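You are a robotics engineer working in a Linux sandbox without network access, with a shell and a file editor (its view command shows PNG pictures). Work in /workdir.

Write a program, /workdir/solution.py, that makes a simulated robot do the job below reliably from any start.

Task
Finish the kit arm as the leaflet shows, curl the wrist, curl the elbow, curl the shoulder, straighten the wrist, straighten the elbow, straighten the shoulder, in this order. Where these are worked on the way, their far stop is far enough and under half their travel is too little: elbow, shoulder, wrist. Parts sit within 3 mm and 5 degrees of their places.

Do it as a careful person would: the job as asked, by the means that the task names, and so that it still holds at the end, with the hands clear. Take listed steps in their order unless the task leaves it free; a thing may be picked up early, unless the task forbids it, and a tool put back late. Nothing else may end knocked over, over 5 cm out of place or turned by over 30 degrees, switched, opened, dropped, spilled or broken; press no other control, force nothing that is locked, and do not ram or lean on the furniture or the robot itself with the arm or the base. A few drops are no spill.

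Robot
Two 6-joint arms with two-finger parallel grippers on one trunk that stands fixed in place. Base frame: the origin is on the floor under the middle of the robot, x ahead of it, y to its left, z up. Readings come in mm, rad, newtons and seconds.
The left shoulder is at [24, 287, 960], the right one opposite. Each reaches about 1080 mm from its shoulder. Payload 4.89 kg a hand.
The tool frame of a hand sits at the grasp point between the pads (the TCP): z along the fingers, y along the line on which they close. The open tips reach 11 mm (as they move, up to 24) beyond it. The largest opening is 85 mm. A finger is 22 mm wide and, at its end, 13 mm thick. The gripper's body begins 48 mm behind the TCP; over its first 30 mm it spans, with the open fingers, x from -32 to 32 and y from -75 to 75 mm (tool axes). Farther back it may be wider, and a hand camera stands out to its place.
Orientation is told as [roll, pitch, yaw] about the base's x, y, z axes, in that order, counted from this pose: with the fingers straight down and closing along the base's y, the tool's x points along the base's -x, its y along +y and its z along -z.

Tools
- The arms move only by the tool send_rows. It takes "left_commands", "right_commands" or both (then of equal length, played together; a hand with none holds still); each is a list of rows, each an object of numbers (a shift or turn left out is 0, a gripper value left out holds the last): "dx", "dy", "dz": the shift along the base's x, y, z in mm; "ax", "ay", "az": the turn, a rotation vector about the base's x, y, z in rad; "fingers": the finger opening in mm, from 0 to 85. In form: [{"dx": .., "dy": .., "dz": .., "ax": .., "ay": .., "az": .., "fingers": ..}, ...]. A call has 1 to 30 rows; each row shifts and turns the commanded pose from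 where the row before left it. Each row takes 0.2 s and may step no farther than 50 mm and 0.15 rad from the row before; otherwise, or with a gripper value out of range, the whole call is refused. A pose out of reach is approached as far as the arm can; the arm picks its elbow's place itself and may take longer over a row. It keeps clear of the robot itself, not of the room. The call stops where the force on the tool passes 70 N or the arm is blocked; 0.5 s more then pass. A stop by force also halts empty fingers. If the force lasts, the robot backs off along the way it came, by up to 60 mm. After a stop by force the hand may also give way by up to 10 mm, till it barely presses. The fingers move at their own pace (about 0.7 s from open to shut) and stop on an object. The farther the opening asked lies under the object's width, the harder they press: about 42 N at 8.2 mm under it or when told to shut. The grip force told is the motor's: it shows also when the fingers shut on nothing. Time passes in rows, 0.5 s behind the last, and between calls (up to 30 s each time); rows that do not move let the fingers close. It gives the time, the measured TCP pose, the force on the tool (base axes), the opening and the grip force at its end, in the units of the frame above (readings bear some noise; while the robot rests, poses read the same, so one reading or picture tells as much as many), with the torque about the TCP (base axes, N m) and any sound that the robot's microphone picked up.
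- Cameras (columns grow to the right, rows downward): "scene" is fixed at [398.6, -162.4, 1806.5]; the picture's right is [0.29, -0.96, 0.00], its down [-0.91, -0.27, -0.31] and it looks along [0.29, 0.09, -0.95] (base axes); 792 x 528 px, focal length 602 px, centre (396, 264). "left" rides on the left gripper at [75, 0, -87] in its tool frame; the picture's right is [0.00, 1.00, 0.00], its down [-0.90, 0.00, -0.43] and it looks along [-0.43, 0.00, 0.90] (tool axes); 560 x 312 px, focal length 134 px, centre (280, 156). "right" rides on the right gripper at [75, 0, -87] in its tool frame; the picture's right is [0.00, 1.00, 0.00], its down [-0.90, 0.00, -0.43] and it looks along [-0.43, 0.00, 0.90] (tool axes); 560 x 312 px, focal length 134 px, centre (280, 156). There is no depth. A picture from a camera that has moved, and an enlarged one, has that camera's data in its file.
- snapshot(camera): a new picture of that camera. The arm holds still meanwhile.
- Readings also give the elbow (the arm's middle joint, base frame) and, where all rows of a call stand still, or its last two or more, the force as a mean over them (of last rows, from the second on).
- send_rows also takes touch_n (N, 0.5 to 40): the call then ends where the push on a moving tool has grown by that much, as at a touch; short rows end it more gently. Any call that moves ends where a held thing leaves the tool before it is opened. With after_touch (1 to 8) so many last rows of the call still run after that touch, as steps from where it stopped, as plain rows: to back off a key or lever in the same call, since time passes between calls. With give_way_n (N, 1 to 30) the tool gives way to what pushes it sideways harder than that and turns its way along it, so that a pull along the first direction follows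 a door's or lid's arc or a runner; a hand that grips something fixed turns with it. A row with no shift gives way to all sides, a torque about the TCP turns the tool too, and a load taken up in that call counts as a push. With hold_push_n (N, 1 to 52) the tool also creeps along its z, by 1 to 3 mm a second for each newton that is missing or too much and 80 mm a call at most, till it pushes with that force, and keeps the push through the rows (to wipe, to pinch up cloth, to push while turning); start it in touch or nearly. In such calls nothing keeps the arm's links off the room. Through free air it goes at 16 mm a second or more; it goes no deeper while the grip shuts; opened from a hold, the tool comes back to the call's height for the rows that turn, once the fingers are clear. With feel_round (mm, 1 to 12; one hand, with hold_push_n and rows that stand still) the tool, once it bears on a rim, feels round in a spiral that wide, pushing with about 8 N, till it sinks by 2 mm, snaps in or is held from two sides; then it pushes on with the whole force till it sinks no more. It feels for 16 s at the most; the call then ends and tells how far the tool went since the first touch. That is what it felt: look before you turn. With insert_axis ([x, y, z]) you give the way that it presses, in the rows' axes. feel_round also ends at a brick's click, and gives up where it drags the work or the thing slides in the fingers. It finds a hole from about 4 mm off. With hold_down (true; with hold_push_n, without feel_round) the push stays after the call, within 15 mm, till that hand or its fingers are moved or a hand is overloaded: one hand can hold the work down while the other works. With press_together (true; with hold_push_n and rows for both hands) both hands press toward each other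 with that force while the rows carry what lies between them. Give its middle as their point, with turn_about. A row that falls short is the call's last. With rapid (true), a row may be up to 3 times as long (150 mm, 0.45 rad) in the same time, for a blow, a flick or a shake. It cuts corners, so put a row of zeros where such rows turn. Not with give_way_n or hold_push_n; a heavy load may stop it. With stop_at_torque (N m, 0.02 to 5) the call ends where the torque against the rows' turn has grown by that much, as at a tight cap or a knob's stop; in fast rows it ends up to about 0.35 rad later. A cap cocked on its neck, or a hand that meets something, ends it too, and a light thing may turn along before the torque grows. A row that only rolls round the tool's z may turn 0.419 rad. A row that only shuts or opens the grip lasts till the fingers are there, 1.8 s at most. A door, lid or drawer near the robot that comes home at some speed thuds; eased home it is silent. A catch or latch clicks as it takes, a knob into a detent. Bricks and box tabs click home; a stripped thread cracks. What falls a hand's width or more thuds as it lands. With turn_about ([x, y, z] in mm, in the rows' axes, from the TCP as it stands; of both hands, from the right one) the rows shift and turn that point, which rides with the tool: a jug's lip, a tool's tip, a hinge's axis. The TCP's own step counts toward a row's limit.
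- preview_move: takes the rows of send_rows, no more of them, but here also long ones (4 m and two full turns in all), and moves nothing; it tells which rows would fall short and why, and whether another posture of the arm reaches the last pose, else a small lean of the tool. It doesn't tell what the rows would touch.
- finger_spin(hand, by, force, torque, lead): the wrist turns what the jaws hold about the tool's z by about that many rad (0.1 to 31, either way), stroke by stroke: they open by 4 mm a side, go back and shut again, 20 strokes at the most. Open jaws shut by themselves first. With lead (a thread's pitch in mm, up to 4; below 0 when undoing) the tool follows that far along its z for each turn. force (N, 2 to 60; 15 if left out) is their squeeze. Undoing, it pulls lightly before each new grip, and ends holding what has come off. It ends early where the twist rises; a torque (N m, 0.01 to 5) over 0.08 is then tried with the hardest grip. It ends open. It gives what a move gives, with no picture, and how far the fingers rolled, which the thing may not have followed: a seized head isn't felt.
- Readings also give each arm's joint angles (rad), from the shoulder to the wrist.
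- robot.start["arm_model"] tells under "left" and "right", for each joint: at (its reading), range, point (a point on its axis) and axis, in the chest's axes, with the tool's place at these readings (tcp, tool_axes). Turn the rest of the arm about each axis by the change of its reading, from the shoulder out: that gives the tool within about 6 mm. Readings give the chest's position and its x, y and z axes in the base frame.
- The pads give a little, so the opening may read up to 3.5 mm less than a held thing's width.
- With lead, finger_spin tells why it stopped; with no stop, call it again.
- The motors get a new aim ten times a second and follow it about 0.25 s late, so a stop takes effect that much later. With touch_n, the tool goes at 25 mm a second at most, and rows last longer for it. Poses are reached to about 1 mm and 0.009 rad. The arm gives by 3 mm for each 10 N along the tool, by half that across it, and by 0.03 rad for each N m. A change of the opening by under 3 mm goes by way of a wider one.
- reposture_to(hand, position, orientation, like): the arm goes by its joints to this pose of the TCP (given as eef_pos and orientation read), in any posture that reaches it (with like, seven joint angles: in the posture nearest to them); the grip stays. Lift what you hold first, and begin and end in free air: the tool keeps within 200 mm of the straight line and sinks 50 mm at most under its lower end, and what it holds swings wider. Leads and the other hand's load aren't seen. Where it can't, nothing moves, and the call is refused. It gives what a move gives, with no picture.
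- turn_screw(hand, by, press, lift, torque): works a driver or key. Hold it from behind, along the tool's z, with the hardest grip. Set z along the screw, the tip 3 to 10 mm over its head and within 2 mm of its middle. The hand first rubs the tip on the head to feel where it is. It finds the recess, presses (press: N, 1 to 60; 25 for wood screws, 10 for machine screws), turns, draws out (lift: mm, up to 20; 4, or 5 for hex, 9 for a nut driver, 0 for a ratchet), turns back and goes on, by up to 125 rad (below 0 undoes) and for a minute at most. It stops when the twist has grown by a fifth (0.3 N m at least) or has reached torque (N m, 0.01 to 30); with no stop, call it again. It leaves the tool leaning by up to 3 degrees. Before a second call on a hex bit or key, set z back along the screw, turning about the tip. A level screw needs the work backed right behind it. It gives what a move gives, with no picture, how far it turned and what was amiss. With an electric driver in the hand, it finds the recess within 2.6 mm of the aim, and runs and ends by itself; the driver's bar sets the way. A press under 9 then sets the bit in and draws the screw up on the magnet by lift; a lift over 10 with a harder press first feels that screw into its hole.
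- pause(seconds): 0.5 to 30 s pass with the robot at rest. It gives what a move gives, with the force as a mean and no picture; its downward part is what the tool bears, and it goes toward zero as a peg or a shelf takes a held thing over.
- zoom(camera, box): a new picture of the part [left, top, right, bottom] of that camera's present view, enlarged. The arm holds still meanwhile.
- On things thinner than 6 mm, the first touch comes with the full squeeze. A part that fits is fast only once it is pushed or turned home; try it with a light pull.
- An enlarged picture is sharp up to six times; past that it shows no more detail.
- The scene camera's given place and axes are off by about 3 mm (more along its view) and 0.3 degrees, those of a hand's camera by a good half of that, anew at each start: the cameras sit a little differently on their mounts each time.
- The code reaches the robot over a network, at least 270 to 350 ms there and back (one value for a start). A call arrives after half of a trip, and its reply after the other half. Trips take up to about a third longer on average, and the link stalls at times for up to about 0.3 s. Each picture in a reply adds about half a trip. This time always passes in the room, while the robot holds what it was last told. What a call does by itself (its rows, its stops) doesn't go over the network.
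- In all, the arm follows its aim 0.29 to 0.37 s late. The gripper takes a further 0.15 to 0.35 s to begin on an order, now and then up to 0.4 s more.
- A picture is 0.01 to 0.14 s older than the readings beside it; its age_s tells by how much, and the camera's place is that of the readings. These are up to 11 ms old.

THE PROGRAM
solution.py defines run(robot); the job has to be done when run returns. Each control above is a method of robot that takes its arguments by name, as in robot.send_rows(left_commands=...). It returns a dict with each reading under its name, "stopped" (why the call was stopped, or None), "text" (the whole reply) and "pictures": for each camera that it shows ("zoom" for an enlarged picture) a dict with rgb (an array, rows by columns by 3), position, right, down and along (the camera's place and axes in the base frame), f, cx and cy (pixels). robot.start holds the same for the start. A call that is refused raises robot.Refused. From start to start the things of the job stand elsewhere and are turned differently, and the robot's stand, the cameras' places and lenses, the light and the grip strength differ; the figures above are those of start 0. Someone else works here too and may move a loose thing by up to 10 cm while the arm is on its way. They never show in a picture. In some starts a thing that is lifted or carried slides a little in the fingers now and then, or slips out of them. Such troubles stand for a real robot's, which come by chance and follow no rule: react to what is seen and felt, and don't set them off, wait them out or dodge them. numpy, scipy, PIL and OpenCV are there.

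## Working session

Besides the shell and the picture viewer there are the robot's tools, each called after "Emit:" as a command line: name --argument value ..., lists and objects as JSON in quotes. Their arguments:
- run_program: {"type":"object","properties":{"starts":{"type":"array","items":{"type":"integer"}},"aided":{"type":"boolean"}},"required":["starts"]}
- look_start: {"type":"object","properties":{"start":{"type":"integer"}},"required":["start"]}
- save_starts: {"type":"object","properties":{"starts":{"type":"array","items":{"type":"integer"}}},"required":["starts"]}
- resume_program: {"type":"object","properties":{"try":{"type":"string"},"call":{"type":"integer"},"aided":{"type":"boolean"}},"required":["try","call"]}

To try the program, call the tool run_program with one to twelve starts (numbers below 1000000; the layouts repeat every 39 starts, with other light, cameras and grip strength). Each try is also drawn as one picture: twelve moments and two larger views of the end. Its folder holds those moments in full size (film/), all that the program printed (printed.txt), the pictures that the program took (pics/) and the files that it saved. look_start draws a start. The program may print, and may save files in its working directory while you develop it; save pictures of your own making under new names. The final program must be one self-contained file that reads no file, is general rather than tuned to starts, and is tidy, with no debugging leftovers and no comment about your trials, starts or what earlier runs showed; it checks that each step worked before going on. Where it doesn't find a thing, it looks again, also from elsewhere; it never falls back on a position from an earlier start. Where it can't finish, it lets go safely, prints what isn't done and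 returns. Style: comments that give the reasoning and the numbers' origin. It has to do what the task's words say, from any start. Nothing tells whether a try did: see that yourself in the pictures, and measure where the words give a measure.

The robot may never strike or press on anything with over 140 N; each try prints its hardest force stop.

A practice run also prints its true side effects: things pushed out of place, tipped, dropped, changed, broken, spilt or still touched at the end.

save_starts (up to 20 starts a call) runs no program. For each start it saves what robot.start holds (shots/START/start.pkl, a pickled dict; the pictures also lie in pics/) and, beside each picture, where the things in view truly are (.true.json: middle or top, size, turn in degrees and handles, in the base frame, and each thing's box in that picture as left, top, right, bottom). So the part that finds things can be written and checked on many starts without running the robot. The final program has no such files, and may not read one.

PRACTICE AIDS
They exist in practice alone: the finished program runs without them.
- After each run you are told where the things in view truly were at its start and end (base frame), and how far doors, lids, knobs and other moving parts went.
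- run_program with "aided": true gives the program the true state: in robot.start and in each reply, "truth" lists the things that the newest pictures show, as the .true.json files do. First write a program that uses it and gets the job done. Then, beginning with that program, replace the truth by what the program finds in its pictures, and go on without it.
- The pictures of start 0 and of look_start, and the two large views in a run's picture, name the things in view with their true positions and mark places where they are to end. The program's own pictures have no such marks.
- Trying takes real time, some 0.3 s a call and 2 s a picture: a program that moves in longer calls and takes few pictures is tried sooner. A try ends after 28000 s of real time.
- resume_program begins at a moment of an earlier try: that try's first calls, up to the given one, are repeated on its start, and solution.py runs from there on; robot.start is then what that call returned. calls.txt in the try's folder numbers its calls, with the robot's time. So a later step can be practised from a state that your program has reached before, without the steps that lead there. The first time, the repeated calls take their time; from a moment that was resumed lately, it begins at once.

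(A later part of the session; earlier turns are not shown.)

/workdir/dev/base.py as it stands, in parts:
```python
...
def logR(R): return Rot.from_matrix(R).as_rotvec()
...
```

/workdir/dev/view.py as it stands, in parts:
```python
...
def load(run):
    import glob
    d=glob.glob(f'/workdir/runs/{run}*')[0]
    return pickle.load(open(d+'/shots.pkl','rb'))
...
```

```bash
cd /workdir/dev; python3 -c "
from base import *
L=pickle.load(open('../runs/008_start12/log.pkl','rb'))
for t,cp,cR,p,R,q in L: print(t,np.round(cp,2),p,np.round(p-cp,1),np.round(logR(R@cR.T)*1e3,0),np.round(np.array(q)[[0,1,3,4,5,6]]*1000).astype(int))
"
```

```text
go [559.8 172.7 903.1] [560.  173.  905.9] [0.2 0.3 2.8] [-3.  1.  3.] [ 215  279 1888 2168 1569 -983]
x+ [560.05 172.7  903.1 ] [559.8 173.2 904.6] [-0.2  0.5  1.5] [-3.  1.  3.] [ 215  281 1892 2173 1567 -983]
x+ [560.3 172.7 903.1] [559.8 173.2 904.5] [-0.5  0.5  1.4] [-3.  1.  3.] [ 215  281 1892 2173 1567 -983]
x+ [560.55 172.7  903.1 ] [560.5 173.5 904.4] [-0.   0.8  1.3] [-3.  1.  3.] [ 213  281 1890 2173 1567 -983]
x+ [560.8 172.7 903.1] [561.2 172.  903.7] [ 0.4 -0.7  0.6] [-3.  1.  3.] [ 216  284 1888 2173 1567 -981]
x+ [561.05 172.7  903.1 ] [561.9 173.4 903.8] [0.9 0.7 0.7] [-4.  1.  3.] [ 213  284 1888 2173 1567 -983]
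x+ [561.3 172.7 903.1] [561.8 173.5 903.8] [0.5 0.8 0.7] [-3.  1.  3.] [ 213  284 1888 2173 1567 -983]
x+ [561.55 172.7  903.1 ] [561.8 173.5 903.8] [0.2 0.8 0.7] [-3.  1.  3.] [ 213  284 1888 2173 1567 -983]
x+ [561.8 172.7 903.1] [561.8 173.5 903.8] [0.  0.8 0.7] [-3.  1.  3.] [ 213  284 1888 2173 1567 -983]
x+ [562.05 172.7  903.1 ] [561.8 173.5 903.8] [-0.2  0.8  0.7] [-3.  1.  3.] [ 213  284 1888 2173 1567 -983]
x+ [562.3 172.7 903.1] [561.8 173.5 903.8] [-0.5  0.8  0.7] [-3.  1.  3.] [ 213  284 1888 2173 1567 -983]
x+ [562.55 172.7  903.1 ] [561.8 173.5 903.8] [-0.8  0.8  0.7] [-3.  1.  3.] [ 213  284 1888 2173 1567 -983]
x+ [562.8 172.7 903.1] [562.7 173.7 903.7] [-0.1  1.   0.6] [-3.  1.  3.] [ 213  286 1885 2173 1567 -984]
x+ [563.05 172.7  903.1 ] [562.7 173.6 903.8] [-0.3  0.9  0.7] [-3.  1.  3.] [ 213  286 1885 2173 1567 -984]
x+ [563.3 172.7 903.1] [562.7 173.7 903.8] [-0.6  1.   0.7] [-3.  1.  3.] [ 213  286 1885 2173 1567 -984]
x+ [563.55 172.7  903.1 ] [562.7 173.7 903.8] [-0.8  1.   0.7] [-3.  1.  3.] [ 213  286 1885 2173 1567 -984]
x+ [563.8 172.7 903.1] [563.  172.8 903.7] [-0.8  0.1  0.6] [-3.  1.  3.] [ 215  288 1883 2171 1567 -983]
x+ [564.05 172.7  903.1 ] [563.  172.8 903.8] [-1.   0.1  0.7] [-3.  1.  3.] [ 215  288 1883 2171 1567 -983]
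x+ [564.3 172.7 903.1] [564.  173.3 903.7] [-0.3  0.6  0.6] [-3.  1.  3.] [ 213  290 1881 2171 1567 -984]
x+ [564.55 172.7  903.1 ] [564.2 172.4 903.8] [-0.3 -0.3  0.7] [-3.  1.  3.] [ 215  291 1880 2171 1567 -983]
x+ [564.8 172.7 903.1] [564.7 173.2 903.7] [-0.1  0.5  0.6] [-4.  1.  3.] [ 213  291 1880 2171 1567 -984]
x+ [565.05 172.7  903.1 ] [564.6 173.  903.7] [-0.4  0.3  0.6] [-3.  1.  3.] [ 213  291 1880 2171 1567 -984]
x+ [565.3 172.7 903.1] [564.6 173.  903.7] [-0.7  0.3  0.6] [-3.  1.  3.] [ 213  291 1880 2171 1567 -984]
x+ [565.55 172.7  903.1 ] [564.6 173.  903.7] [-0.9  0.3  0.6] [-3.  1.  3.] [ 213  291 1880 2171 1567 -984]
x+ [565.8 172.7 903.1] [564.6 173.  903.7] [-1.2  0.3  0.6] [-3.  1.  3.] [ 213  291 1880 2171 1567 -984]
x+ [566.05 172.7  903.1 ] [565.7 173.6 903.8] [-0.3  0.9  0.7] [-3.  1.  3.] [ 211  291 1878 2171 1567 -984]
x- [565.8 172.7 903.1] [565.6 173.6 903.8] [-0.2  0.9  0.7] [-3.  1.  3.] [ 211  291 1878 2171 1567 -984]
x- [565.55 172.7  903.1 ] [564.8 173.2 903.9] [-0.8  0.5  0.8] [-3.  1.  3.] [ 213  291 1880 2171 1567 -984]
x- [565.3 172.7 903.1] [564.8 173.2 904. ] [-0.5  0.5  0.9] [-3.  1.  3.] [ 213  291 1880 2171 1567 -984]
x- [565.05 172.7  903.1 ] [563.9 172.9 903.6] [-1.1  0.2  0.5] [-3.  1.  3.] [ 215  290 1881 2171 1567 -983]
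x- [564.8 172.7 903.1] [563.9 173.  903.6] [-0.9  0.3  0.5] [-3.  1.  3.] [ 215  290 1881 2171 1567 -983]
x- [564.55 172.7  903.1 ] [563.9 172.9 903.6] [-0.6  0.2  0.5] [-3.  1.  3.] [ 215  290 1881 2171 1567 -983]
x- [564.3 172.7 903.1] [563.9 173.  903.6] [-0.4  0.3  0.5] [-3.  1.  3.] [ 215  290 1881 2171 1567 -983]
x- [564.05 172.7  903.1 ] [563.9 173.  903.6] [-0.1  0.3  0.5] [-3.  1.  3.] [ 215  290 1881 2171 1567 -983]
x- [563.8 172.7 903.1] [563.9 173.  903.6] [0.1 0.3 0.5] [-3.  1.  3.] [ 215  290 1881 2171 1567 -983]
x- [563.55 172.7  903.1 ] [563.9 173.  903.6] [0.4 0.3 0.5] [-3.  1.  3.] [ 215  290 1881 2171 1567 -983]
x- [563.3 172.7 903.1] [563.9 172.9 903.6] [0.6 0.2 0.5] [-3.  1.  3.] [ 215  290 1881 2171 1567 -983]
x- [563.05 172.7  903.1 ] [563.9 173.  903.6] [0.9 0.3 0.5] [-3.  1.  3.] [ 215  290 1881 2171 1567 -983]
x- [562.8 172.7 903.1] [562.5 173.4 903.7] [-0.3  0.7  0.6] [-4.  1.  3.] [ 213  286 1887 2173 1567 -983]
x- [562.55 172.7  903.1 ] [562.5 173.4 903.7] [-0.   0.7  0.6] [-3.  1.  3.] [ 213  286 1887 2173 1567 -983]
x- [562.3 172.7 903.1] [562.8 172.5 903.8] [ 0.5 -0.2  0.7] [-3.  1.  3.] [ 215  288 1883 2173 1567 -981]
x- [562.05 172.7  903.1 ] [561.6 173.  903.5] [-0.4  0.3  0.4] [-4.  1.  3.] [ 215  284 1888 2175 1567 -983]
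x- [561.8 172.7 903.1] [561.5 173.  903.5] [-0.3  0.3  0.4] [-3.  1.  3.] [ 215  284 1888 2173 1567 -983]
x- [561.55 172.7  903.1 ] [560.7 172.5 903.7] [-0.8 -0.2  0.6] [-4.  1.  3.] [ 215  284 1890 2175 1567 -981]
x- [561.3 172.7 903.1] [561.4 173.  903.6] [0.1 0.3 0.5] [-3.  1.  3.] [ 215  284 1888 2173 1567 -983]
x- [561.05 172.7  903.1 ] [561.4 172.9 903.6] [0.4 0.2 0.5] [-3.  1.  3.] [ 215  284 1888 2173 1567 -983]
x- [560.8 172.7 903.1] [561.6 172.9 902.7] [ 0.8  0.2 -0.4] [-4.  1.  3.] [ 215  286 1888 2176 1567 -983]
x- [560.55 172.7  903.1 ] [561.6 172.9 902.6] [ 1.1  0.2 -0.5] [-3.  1.  3.] [ 215  286 1890 2176 1567 -983]
x- [560.3 172.7 903.1] [561.5 172.9 903.5] [1.2 0.2 0.4] [-3.  1.  3.] [ 215  284 1888 2173 1567 -983]
x- [560.05 172.7  903.1 ] [560.7 172.6 903.6] [ 0.7 -0.1  0.5] [-4.  1.  3.] [ 216  284 1890 2175 1567 -981]
x- [559.8 172.7 903.1] [560.7 172.6 903.6] [ 0.9 -0.1  0.5] [-3.  1.  3.] [ 215  284 1890 2175 1567 -981]
z- [559.8 172.7 902.7] [560.4 173.5 903.7] [0.6 0.8 1. ] [-4.  1.  3.] [ 215  283 1892 2175 1567 -983]
z- [559.8 172.7 902.3] [560.2 173.4 902.7] [0.4 0.7 0.4] [-3.  1.  3.] [ 215  283 1894 2176 1567 -983]
z- [559.8 172.7 901.9] [560.2 173.4 902.8] [0.4 0.7 0.9] [-3.  1.  3.] [ 215  283 1894 2176 1567 -983]
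z- [559.8 172.7 901.5] [559.3 173.  902. ] [-0.5  0.3  0.5] [-4.  1.  3.] [ 215  283 1895 2180 1567 -983]
z- [559.8 172.7 901.1] [559.5 173.2 902.1] [-0.3  0.5  1. ] [-3.  1.  3.] [ 215  283 1895 2180 1567 -983]
z- [559.8 172.7 900.7] [559.5 173.4 901.2] [-0.3  0.7  0.5] [-4.  1.  3.] [ 215  284 1897 2182 1567 -983]
z- [559.8 172.7 900.3] [560.1 172.2 901.1] [ 0.3 -0.5  0.8] [-3.  1.  3.] [ 216  286 1894 2182 1567 -981]
z- [559.8 172.7 899.9] [559.6 171.9 900.4] [-0.2 -0.8  0.5] [-4.  1.  3.] [ 216  286 1897 2183 1567 -979]
z- [559.8 172.7 899.5] [559.7 172.  900.5] [-0.1 -0.7  1. ] [-3.  1.  3.] [ 216  286 1895 2183 1567 -981]
z- [559.8 172.7 899.1] [560.3 172.6 900.6] [ 0.5 -0.1  1.5] [-3.  1.  3.] [ 215  288 1894 2182 1567 -981]
z- [559.8 172.7 898.7] [560.2 173.4 899.6] [0.4 0.7 0.9] [-4.  1.  3.] [ 215  288 1897 2185 1567 -983]
z- [559.8 172.7 898.3] [559.3 173.3 898.5] [-0.5  0.6  0.2] [-3.  1.  3.] [ 215  288 1901 2189 1567 -981]
z- [559.8 172.7 897.9] [559.6 173.5 898.8] [-0.2  0.8  0.9] [-3.  1.  3.] [ 215  288 1899 2187 1567 -983]
z- [559.8 172.7 897.5] [560.5 173.8 898.8] [0.7 1.1 1.3] [-4.  1.  3.] [ 213  290 1897 2187 1567 -983]
z- [559.8 172.7 897.1] [560.4 173.8 898. ] [0.6 1.1 0.9] [-3.  1.  3.] [ 213  291 1899 2190 1567 -983]
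z- [559.8 172.7 896.7] [560.6 173.4 896.9] [0.8 0.7 0.2] [-3.  1.  3.] [ 213  291 1899 2192 1567 -983]
z- [559.8 172.7 896.3] [560.6 173.4 896.9] [0.8 0.7 0.6] [-3.  1.  3.] [ 213  291 1899 2192 1567 -983]
z- [559.8 172.7 895.9] [560.4 173.6 896.2] [0.6 0.9 0.3] [-3.  1.  3.] [ 213  293 1901 2194 1567 -983]
z- [559.8 172.7 895.5] [561.  172.7 895. ] [ 1.2  0.  -0.5] [-3.  1.  3.] [ 215  297 1899 2197 1567 -981]
z- [559.8 172.7 895.1] [561.1 172.8 895.9] [1.3 0.1 0.8] [-4.  1.  3.] [ 215  295 1899 2194 1567 -981]
z- [559.8 172.7 894.7] [559.7 173.1 895.3] [-0.1  0.4  0.6] [-4.  1.  3.] [ 215  293 1902 2197 1567 -983]
z- [559.8 172.7 894.3] [560.8 173.4 895.2] [1.  0.7 0.9] [-4.  1.  3.] [ 213  295 1901 2197 1567 -983]
z- [559.8 172.7 893.9] [559.8 173.2 894.1] [0.  0.5 0.2] [-3.  1.  3.] [ 215  295 1904 2199 1567 -983]
z- [559.8 172.7 893.5] [560.8 173.7 893.7] [1.  1.  0.2] [-4.  1.  3.] [ 213  298 1902 2201 1567 -983]
z- [559.8 172.7 893.1] [561.1 172.5 893.8] [ 1.3 -0.2  0.7] [-3.  1.  3.] [ 215  298 1901 2199 1567 -981]
z-touch [559.8 172.7 892.7] [561.  172.5 893.8] [ 1.2 -0.2  1.1] [-3.  1.  3.] [ 215  298 1901 2199 1567 -981]
z-touch [559.8 172.7 892.3] [560.1 172.3 892.7] [ 0.3 -0.4  0.4] [-3.  1.  3.] [ 216  298 1904 2203 1567 -981]
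z-touch [559.8 172.7 891.9] [560.1 172.3 892.8] [ 0.3 -0.4  0.9] [-3.  1.  3.] [ 216  298 1904 2203 1567 -981]
z-touch [559.8 172.7 891.5] [560.1 172.3 892.8] [ 0.3 -0.4  1.3] [-3.  1.  3.] [ 216  298 1904 2203 1567 -981]
z-touch [559.8 172.7 891.1] [559.9 172.3 891.7] [ 0.1 -0.4  0.6] [-3.  1.  3.] [ 216  300 1904 2204 1567 -981]
z-touch [559.8 172.7 890.7] [559.9 172.3 891.7] [ 0.1 -0.4  1. ] [-3.  1.  3.] [ 216  300 1904 2204 1567 -981]
z-touch [559.8 172.7 890.3] [559.6 173.  891. ] [-0.2  0.3  0.7] [-4.  1.  3.] [ 215  300 1908 2208 1567 -983]
z-touch [559.8 172.7 889.9] [559.6 172.9 890.9] [-0.2  0.2  1. ] [-3.  1.  3.] [ 215  300 1908 2208 1567 -983]
z-touch [559.8 172.7 889.5] [559.6 172.9 891. ] [-0.2  0.2  1.5] [-3.  1.  3.] [ 215  300 1908 2208 1567 -983]
z-touch [559.8 172.7 889.1] [559.6 172.9 891. ] [-0.2  0.2  1.9] [-3.  1.  3.] [ 215  300 1908 2208 1567 -983]
z-touch [559.8 172.7 888.7] [560.4 173.6 889.8] [0.6 0.9 1.1] [-4.  1.  3.] [ 213  302 1908 2210 1567 -983]
z-touch [559.8 172.7 888.3] [559.8 173.1 889.9] [0.  0.4 1.6] [-4.  1.  3.] [ 215  302 1909 2211 1567 -983]
z-touch [559.8 172.7 887.9] [560.4 173.6 888.8] [0.6 0.9 0.9] [-4.  1.  3.] [ 213  304 1908 2213 1567 -983]
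z-touch [559.8 172.7 887.5] [560.4 173.6 888.8] [0.6 0.9 1.3] [-3.  1.  3.] [ 213  304 1908 2213 1567 -983]
z-touch [559.8 172.7 887.1] [560.4 173.6 887.9] [0.6 0.9 0.8] [-3.  1.  3.] [ 213  305 1909 2215 1567 -983]
z-touch [559.8 172.7 886.7] [560.4 173.6 887.9] [0.6 0.9 1.2] [-3.  1.  3.] [ 213  305 1909 2215 1567 -983]
z-touch [559.8 172.7 886.3] [560.4 173.6 887.9] [0.6 0.9 1.6] [-3.  1.  3.] [ 213  305 1909 2215 1567 -983]
z-touch [559.8 172.7 885.9] [560.4 173.6 887.9] [0.6 0.9 2. ] [-3.  1.  3.] [ 213  305 1909 2215 1567 -983]
z-touch [559.8 172.7 885.5] [559.5 172.9 886.9] [-0.3  0.2  1.4] [-3.  1.  3.] [ 215  305 1913 2218 1567 -983]
z-touch [559.8 172.7 885.1] [559.5 172.9 886.9] [-0.3  0.2  1.8] [-3.  1.  3.] [ 215  305 1913 2218 1567 -983]
y+touch [559.8  172.95 885.1 ] [560.4 173.6 886.8] [0.6 0.7 1.7] [-3.  1.  3.] [ 213  307 1911 2218 1567 -983]
y+touch [559.8 173.2 885.1] [560.5 173.6 886.8] [0.7 0.4 1.7] [-3.  1.  3.] [ 213  307 1911 2218 1567 -983]
y+touch [559.8  173.45 885.1 ] [559.4 173.  887.1] [-0.4 -0.4  2. ] [-4.  1.  3.] [ 215  305 1913 2218 1567 -983]
y+touch [559.8 173.7 885.1] [559.5 173.  886. ] [-0.3 -0.7  0.9] [-3.  1.  3.] [ 215  307 1913 2222 1567 -983]
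y+touch [559.8  173.95 885.1 ] [559.5 173.  886.1] [-0.3 -0.9  1. ] [-4.  1.  3.] [ 215  307 1913 2222 1567 -983]
y+touch [559.8 174.2 885.1] [560.4 173.5 885.8] [ 0.6 -0.7  0.7] [-3.  1.  3.] [ 213  309 1911 2220 1567 -983]
y+touch [559.8  174.45 885.1 ] [560.1 174.7 886.2] [0.3 0.2 1.1] [-4.  1.  3.] [ 213  307 1915 2222 1567 -984]
y+touch [559.8 174.7 885.1] [560.3 174.6 885. ] [ 0.5 -0.1 -0.1] [-3.  1.  3.] [ 213  309 1915 2224 1567 -984]
y+touch [559.8  174.95 885.1 ] [560.3 174.6 885.1] [ 0.5 -0.3 -0. ] [-3.  1.  3.] [ 213  309 1915 2224 1567 -984]
y+touch [559.8 175.2 885.1] [560.3 174.6 885.1] [ 0.5 -0.6 -0. ] [-3.  1.  3.] [ 213  309 1915 2224 1567 -984]
y+touch [559.8  175.45 885.1 ] [560.3 174.6 885.1] [ 0.5 -0.8 -0. ] [-3.  1.  3.] [ 213  309 1915 2224 1567 -984]
y+touch [559.8 175.7 885.1] [560.3 174.6 885.1] [ 0.5 -1.1 -0. ] [-3.  1.  3.] [ 213  309 1915 2224 1567 -984]
y+touch [559.8  175.95 885.1 ] [560.3 174.6 885.1] [ 0.5 -1.3 -0. ] [-3.  1.  3.] [ 213  309 1915 2224 1567 -984]
y+touch [559.8 176.2 885.1] [559.9 175.5 885.1] [ 0.1 -0.7 -0. ] [-4.  1.  3.] [ 211  307 1916 2224 1567 -986]
y+touch [559.8  176.45 885.1 ] [559.5 176.2 885.8] [-0.3 -0.2  0.7] [-4.  1.  3.] [ 209  304 1918 2222 1567 -988]
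y+touch [559.8 176.7 885.1] [559.6 175.9 885.6] [-0.2 -0.8  0.5] [-3.  1.  3.] [ 209  305 1918 2224 1567 -986]
y+touch [559.8  176.95 885.1 ] [560.2 177.1 884.7] [ 0.4  0.2 -0.4] [-4.  1.  3.] [ 208  307 1918 2225 1567 -990]
y+touch [559.8 177.2 885.1] [560.1 177.1 884.7] [ 0.3 -0.1 -0.4] [-3.  1.  3.] [ 208  307 1918 2225 1567 -990]
y+touch [559.8  177.45 885.1 ] [560.2 177.3 885.5] [ 0.4 -0.1  0.4] [-4.  1.  3.] [ 208  305 1918 2224 1567 -990]
y+touch [559.8 177.7 885.1] [560.1 177.3 885.4] [ 0.3 -0.4  0.3] [-3.  1.  3.] [ 208  305 1918 2224 1567 -990]
z-give [559.8 177.7 884.7] [560.2 177.3 885.4] [ 0.4 -0.4  0.7] [-3.  1.  3.] [ 208  305 1918 2224 1567 -990]
z-give [559.8 177.7 884.3] [560.2 177.3 885.4] [ 0.4 -0.4  1.1] [-3.  1.  3.] [ 208  305 1918 2224 1567 -990]
z-give [559.8 177.7 883.9] [560.1 177.1 884.5] [ 0.3 -0.6  0.6] [-3.  1.  3.] [ 208  307 1918 2225 1567 -990]
z-give [559.8 177.7 883.5] [560.2 177.1 884.5] [ 0.4 -0.6  1. ] [-3.  1.  3.] [ 208  307 1918 2225 1567 -990]
z-give [559.8 177.7 883.1] [560.2 177.3 883.6] [ 0.4 -0.4  0.5] [-3.  1.  3.] [ 208  309 1920 2227 1567 -990]
z-give [559.8 177.7 882.7] [560.2 177.3 883.7] [ 0.4 -0.4  1. ] [-3.  1.  3.] [ 208  307 1920 2227 1567 -990]
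z-give [559.8 177.7 882.3] [560.3 177.2 882.7] [ 0.5 -0.5  0.4] [-3.  1.  3.] [ 208  309 1920 2231 1567 -990]
z-give [559.8 177.7 881.9] [560.4 177.2 882.7] [ 0.6 -0.5  0.8] [-3.  1.  3.] [ 208  309 1920 2231 1567 -990]
z-give [559.8 177.7 881.5] [560.4 177.2 882.7] [ 0.6 -0.5  1.2] [-3.  1.  3.] [ 208  309 1920 2231 1567 -990]
z-give [559.8 177.7 881.1] [560.1 177.2 881.5] [ 0.3 -0.5  0.4] [-3.  1.  3.] [ 208  311 1922 2232 1567 -990]
z-give [559.8 177.7 880.7] [560.1 177.2 881.6] [ 0.3 -0.5  0.9] [-3.  1.  3.] [ 208  311 1922 2232 1567 -990]
z-give [559.8 177.7 880.3] [560.3 177.1 880.6] [ 0.5 -0.6  0.3] [-3.  1.  3.] [ 208  312 1923 2236 1567 -990]
z-give [559.8 177.7 879.9] [560.3 177.1 880.6] [ 0.5 -0.6  0.7] [-3.  1.  3.] [ 208  312 1923 2236 1567 -990]
z-give [559.8 177.7 879.5] [560.3 177.1 880.6] [ 0.5 -0.6  1.1] [-3.  1.  3.] [ 208  312 1923 2236 1567 -990]
z-give [559.8 177.7 879.1] [560.2 177.2 879.8] [ 0.4 -0.5  0.7] [-3.  1.  3.] [ 208  314 1923 2238 1567 -990]
ry [559.8 177.7 879.1] [560.2 177.2 879.8] [ 0.4 -0.5  0.7] [-3. -0.  3.] [ 208  314 1923 2238 1567 -990]
ry [559.8 177.7 879.1] [560.2 177.2 879.8] [ 0.4 -0.5  0.7] [-3. -2.  3.] [ 208  314 1923 2238 1567 -990]
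ry [559.8 177.7 879.1] [560.2 177.2 879.8] [ 0.4 -0.5  0.7] [-3. -3.  3.] [ 208  314 1923 2238 1567 -990]
ry [559.8 177.7 879.1] [559.3 177.  879.7] [-0.5 -0.7  0.6] [-4. -5.  3.] [ 208  312 1925 2239 1567 -988]
ry [559.8 177.7 879.1] [560.1 177.2 879.8] [ 0.3 -0.5  0.7] [1. 4. 2.] [ 208  319 1913 2220 1571 -988]
ry [559.8 177.7 879.1] [559.9 178.2 879.8] [0.1 0.5 0.7] [1. 2. 2.] [ 206  318 1916 2222 1571 -990]
ry [559.8 177.7 879.1] [559.9 178.2 879.8] [0.1 0.5 0.7] [1. 1. 2.] [ 206  318 1916 2222 1571 -990]
ry [559.8 177.7 879.1] [558.8 177.6 879.9] [-1.  -0.1  0.8] [ 1. -1.  2.] [ 208  316 1918 2222 1571 -990]
ry [559.8 177.7 879.1] [560.4 177.1 879.6] [ 0.6 -0.6  0.5] [ 1. -2.  2.] [ 208  319 1913 2220 1571 -988]
ry [559.8 177.7 879.1] [560.4 177.2 879.6] [ 0.6 -0.5  0.5] [ 1. -4.  2.] [ 208  319 1913 2220 1571 -988]
ry [559.8 177.7 879.1] [560.4 177.2 879.6] [ 0.6 -0.5  0.5] [-1.  3.  2.] [ 206  321 1908 2210 1566 -991]
ry [559.8 177.7 879.1] [560.5 177.2 879.6] [ 0.7 -0.5  0.5] [-1.  2.  2.] [ 206  321 1908 2210 1566 -991]
ry [559.8 177.7 879.1] [560.5 177.2 879.6] [ 0.7 -0.5  0.5] [-1.  0.  2.] [ 206  321 1908 2210 1566 -991]
ry [559.8 177.7 879.1] [560.5 177.2 879.6] [ 0.7 -0.5  0.5] [-1. -1.  2.] [ 206  321 1908 2210 1566 -991]
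ry [559.8 177.7 879.1] [560.6 177.4 878.7] [ 0.8 -0.3 -0.4] [-1. -3.  2.] [ 206  323 1909 2213 1566 -991]
```

```bash
cd /workdir; ls; ls dev runs shots; cat dev/base.py; cat dev/kin.py
```

```text
dev
pics
runs
shots
solution.py
start0
dev:
base.py
e1.py
e2.py
e3.py
e4.py
e5.py
g1.py
g2.py
g3.py
geo.py
kin.py
ortho.py
view.py

runs:
002_start0
004_start12
005_start12
006_start12
007_start12
008_start12

shots:
0
1
10
11
12
13
14
15
16
17
18
19
2
3
39
4
40
41
42
43
44
45
46
47
48
5
6
7
8
9
import math, pickle, time, os, sys
import numpy as np
from scipy.spatial.transform import Rotation as Rot
R0=np.diag([-1.,1,-1])
def Rv(v): return Rot.from_rotvec(np.asarray(v,float)).as_matrix()
def Rz(a): return Rv([0,0,a])
def Ry(a): return Rv([0,a,0])
def Rx(a): return Rv([a,0,0])
def logR(R): return Rot.from_matrix(R).as_rotvec()
D=math.pi/180
class Dev:
    def __init__(s,robot):
        s.r=robot; s.last=dict(robot.start); s.shots=[]
    def upd(s,r):
        s.last.update(r); return r
    def pose(s,h):
        return np.array(s.last[h+'_eef_pos'],float), Rot.from_euler('xyz',s.last[h+'_orientation']).as_matrix()@R0
    def move(s,h,p,R=None,f=None,step=40,astep=.13,show=False,tail=0,**kw):
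        p0,R1=s.pose(h)
        if R is None: R=R1
        d=np.array(p,float)-p0; w=logR(R@R1.T)
        n=max(1,math.ceil(np.linalg.norm(d)/step),math.ceil(np.linalg.norm(w)/astep))
        row=dict(dx=d[0]/n,dy=d[1]/n,dz=d[2]/n,ax=w[0]/n,ay=w[1]/n,az=w[2]/n)
        if f is not None: row['fingers']=f
        rows=[row]*n+[{'dx':0}]*tail
        while rows:
            r=s.upd(s.r.send_rows(**{h+'_commands':rows[:30]},**kw)); rows=rows[30:]
            if r['stopped']: break
        p1,R2=s.pose(h)
        print('move',h,np.round(p,1),'err',np.round(p1-p,2),np.round(logR(R2@R.T),4),'F',r.get(h+'_wrist_force'),'gap',r.get(h+'_finger_gap'),'t',r.get('t'),r['stopped'],list(r.get('pictures',{})))
        if show: print(r['text'])
        return r
    def zoom_at(s,cam,P,half,tag='',cd=None):
        c=s.cam(cam)
        q=np.array(P,float)-c['position']; z=q@c['along']
        u=c['cx']+c['f']*(q@c['right'])/z; v=c['cy']+c['f']*(q@c['down'])/z
        W,H=2*c['cx'],2*c['cy']
        hh=max(c['f']*half/z,H/12); hw=hh*W/H
        hh=min(hh,H/2); hw=min(hw,W/2)
        u=min(max(u,hw),W-hw); v=min(max(v,hh),H-hh)
        r=s.r.zoom(camera=cam,box=[u-hw,v-hh,u+hw,v+hh])
        p=dict(r['pictures']['zoom']); p['tag']=tag; p['cam']=cam
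        if cam!='scene': p['tool']=s.pose(cam); p['gap']=s.last[cam+'_finger_gap']
        s.shots.append(p); return p
    def cam(s,cam):
        if cam=='scene': return s.r.start['pictures']['scene']
        p,R=s.pose(cam)
        a=math.radians(25.5)
        return dict(position=p+R@[75,0,-87],right=R@[0,1,0],down=R@[-math.cos(a),0,-math.sin(a)],along=R@[-math.sin(a),0,math.cos(a)],f=133.7,cx=280,cy=156)
    def snap(s,cam,tag=''):
        r=s.r.snapshot(camera=cam); p=dict(r['pictures'][cam]); p['tag']=tag; p['cam']=cam
        if cam!='scene': p['tool']=s.pose(cam); p['gap']=s.last[cam+'_finger_gap']
        s.shots.append(p); return p
    def save(s):
        pickle.dump(s.shots,open('shots.pkl','wb'))
def truth(robot):
    return {t['name']:t for t in robot.start['truth']}
import numpy as np, math
def ik(side,p,R):
    """side +1 left, -1 right; p (...,3), R (...,3,3) -> q(...,6), points, stretch"""
    p=np.asarray(p,float); B=np.array([60,420.*side,960])
    tz=R[...,:,2]; tx=R[...,:,0]
    W=p-242*tz-B
    rho=np.hypot(W[...,0],W[...,1])
    phi=np.arctan2(W[...,1],W[...,0])+side*np.arcsin(np.clip(134/rho,-1,1))
    z=np.zeros_like(phi)
    r=np.stack([np.cos(phi),np.sin(phi),z],-1); n=np.stack([-np.sin(phi),np.cos(phi),z],-1)
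    q5=np.arccos(np.clip(-side*(tz*n).sum(-1),-1,1))
    d5=np.cross(tz,n); d5/=np.linalg.norm(d5,axis=-1,keepdims=True)+1e-9
    W4=W-100*d5
    a,b=(W4*r).sum(-1),W4[...,2]; L=np.hypot(a,b)
    q3=np.arccos(np.clip((L**2-425**2-392**2)/(2*425*392),-1,1))
    q1=np.arctan2(a,b)-np.arctan2(392*np.sin(q3),425+392*np.cos(q3))
    a5=np.arctan2(-d5[...,2],(d5*r).sum(-1))
    q4=q1+q3-a5
    q6=-side*np.arctan2((np.cross(-d5,tx)*tz).sum(-1),(-d5*tx).sum(-1))
    return np.stack([-side*phi,q1,q3,q4,q5,q6],-1),L
```

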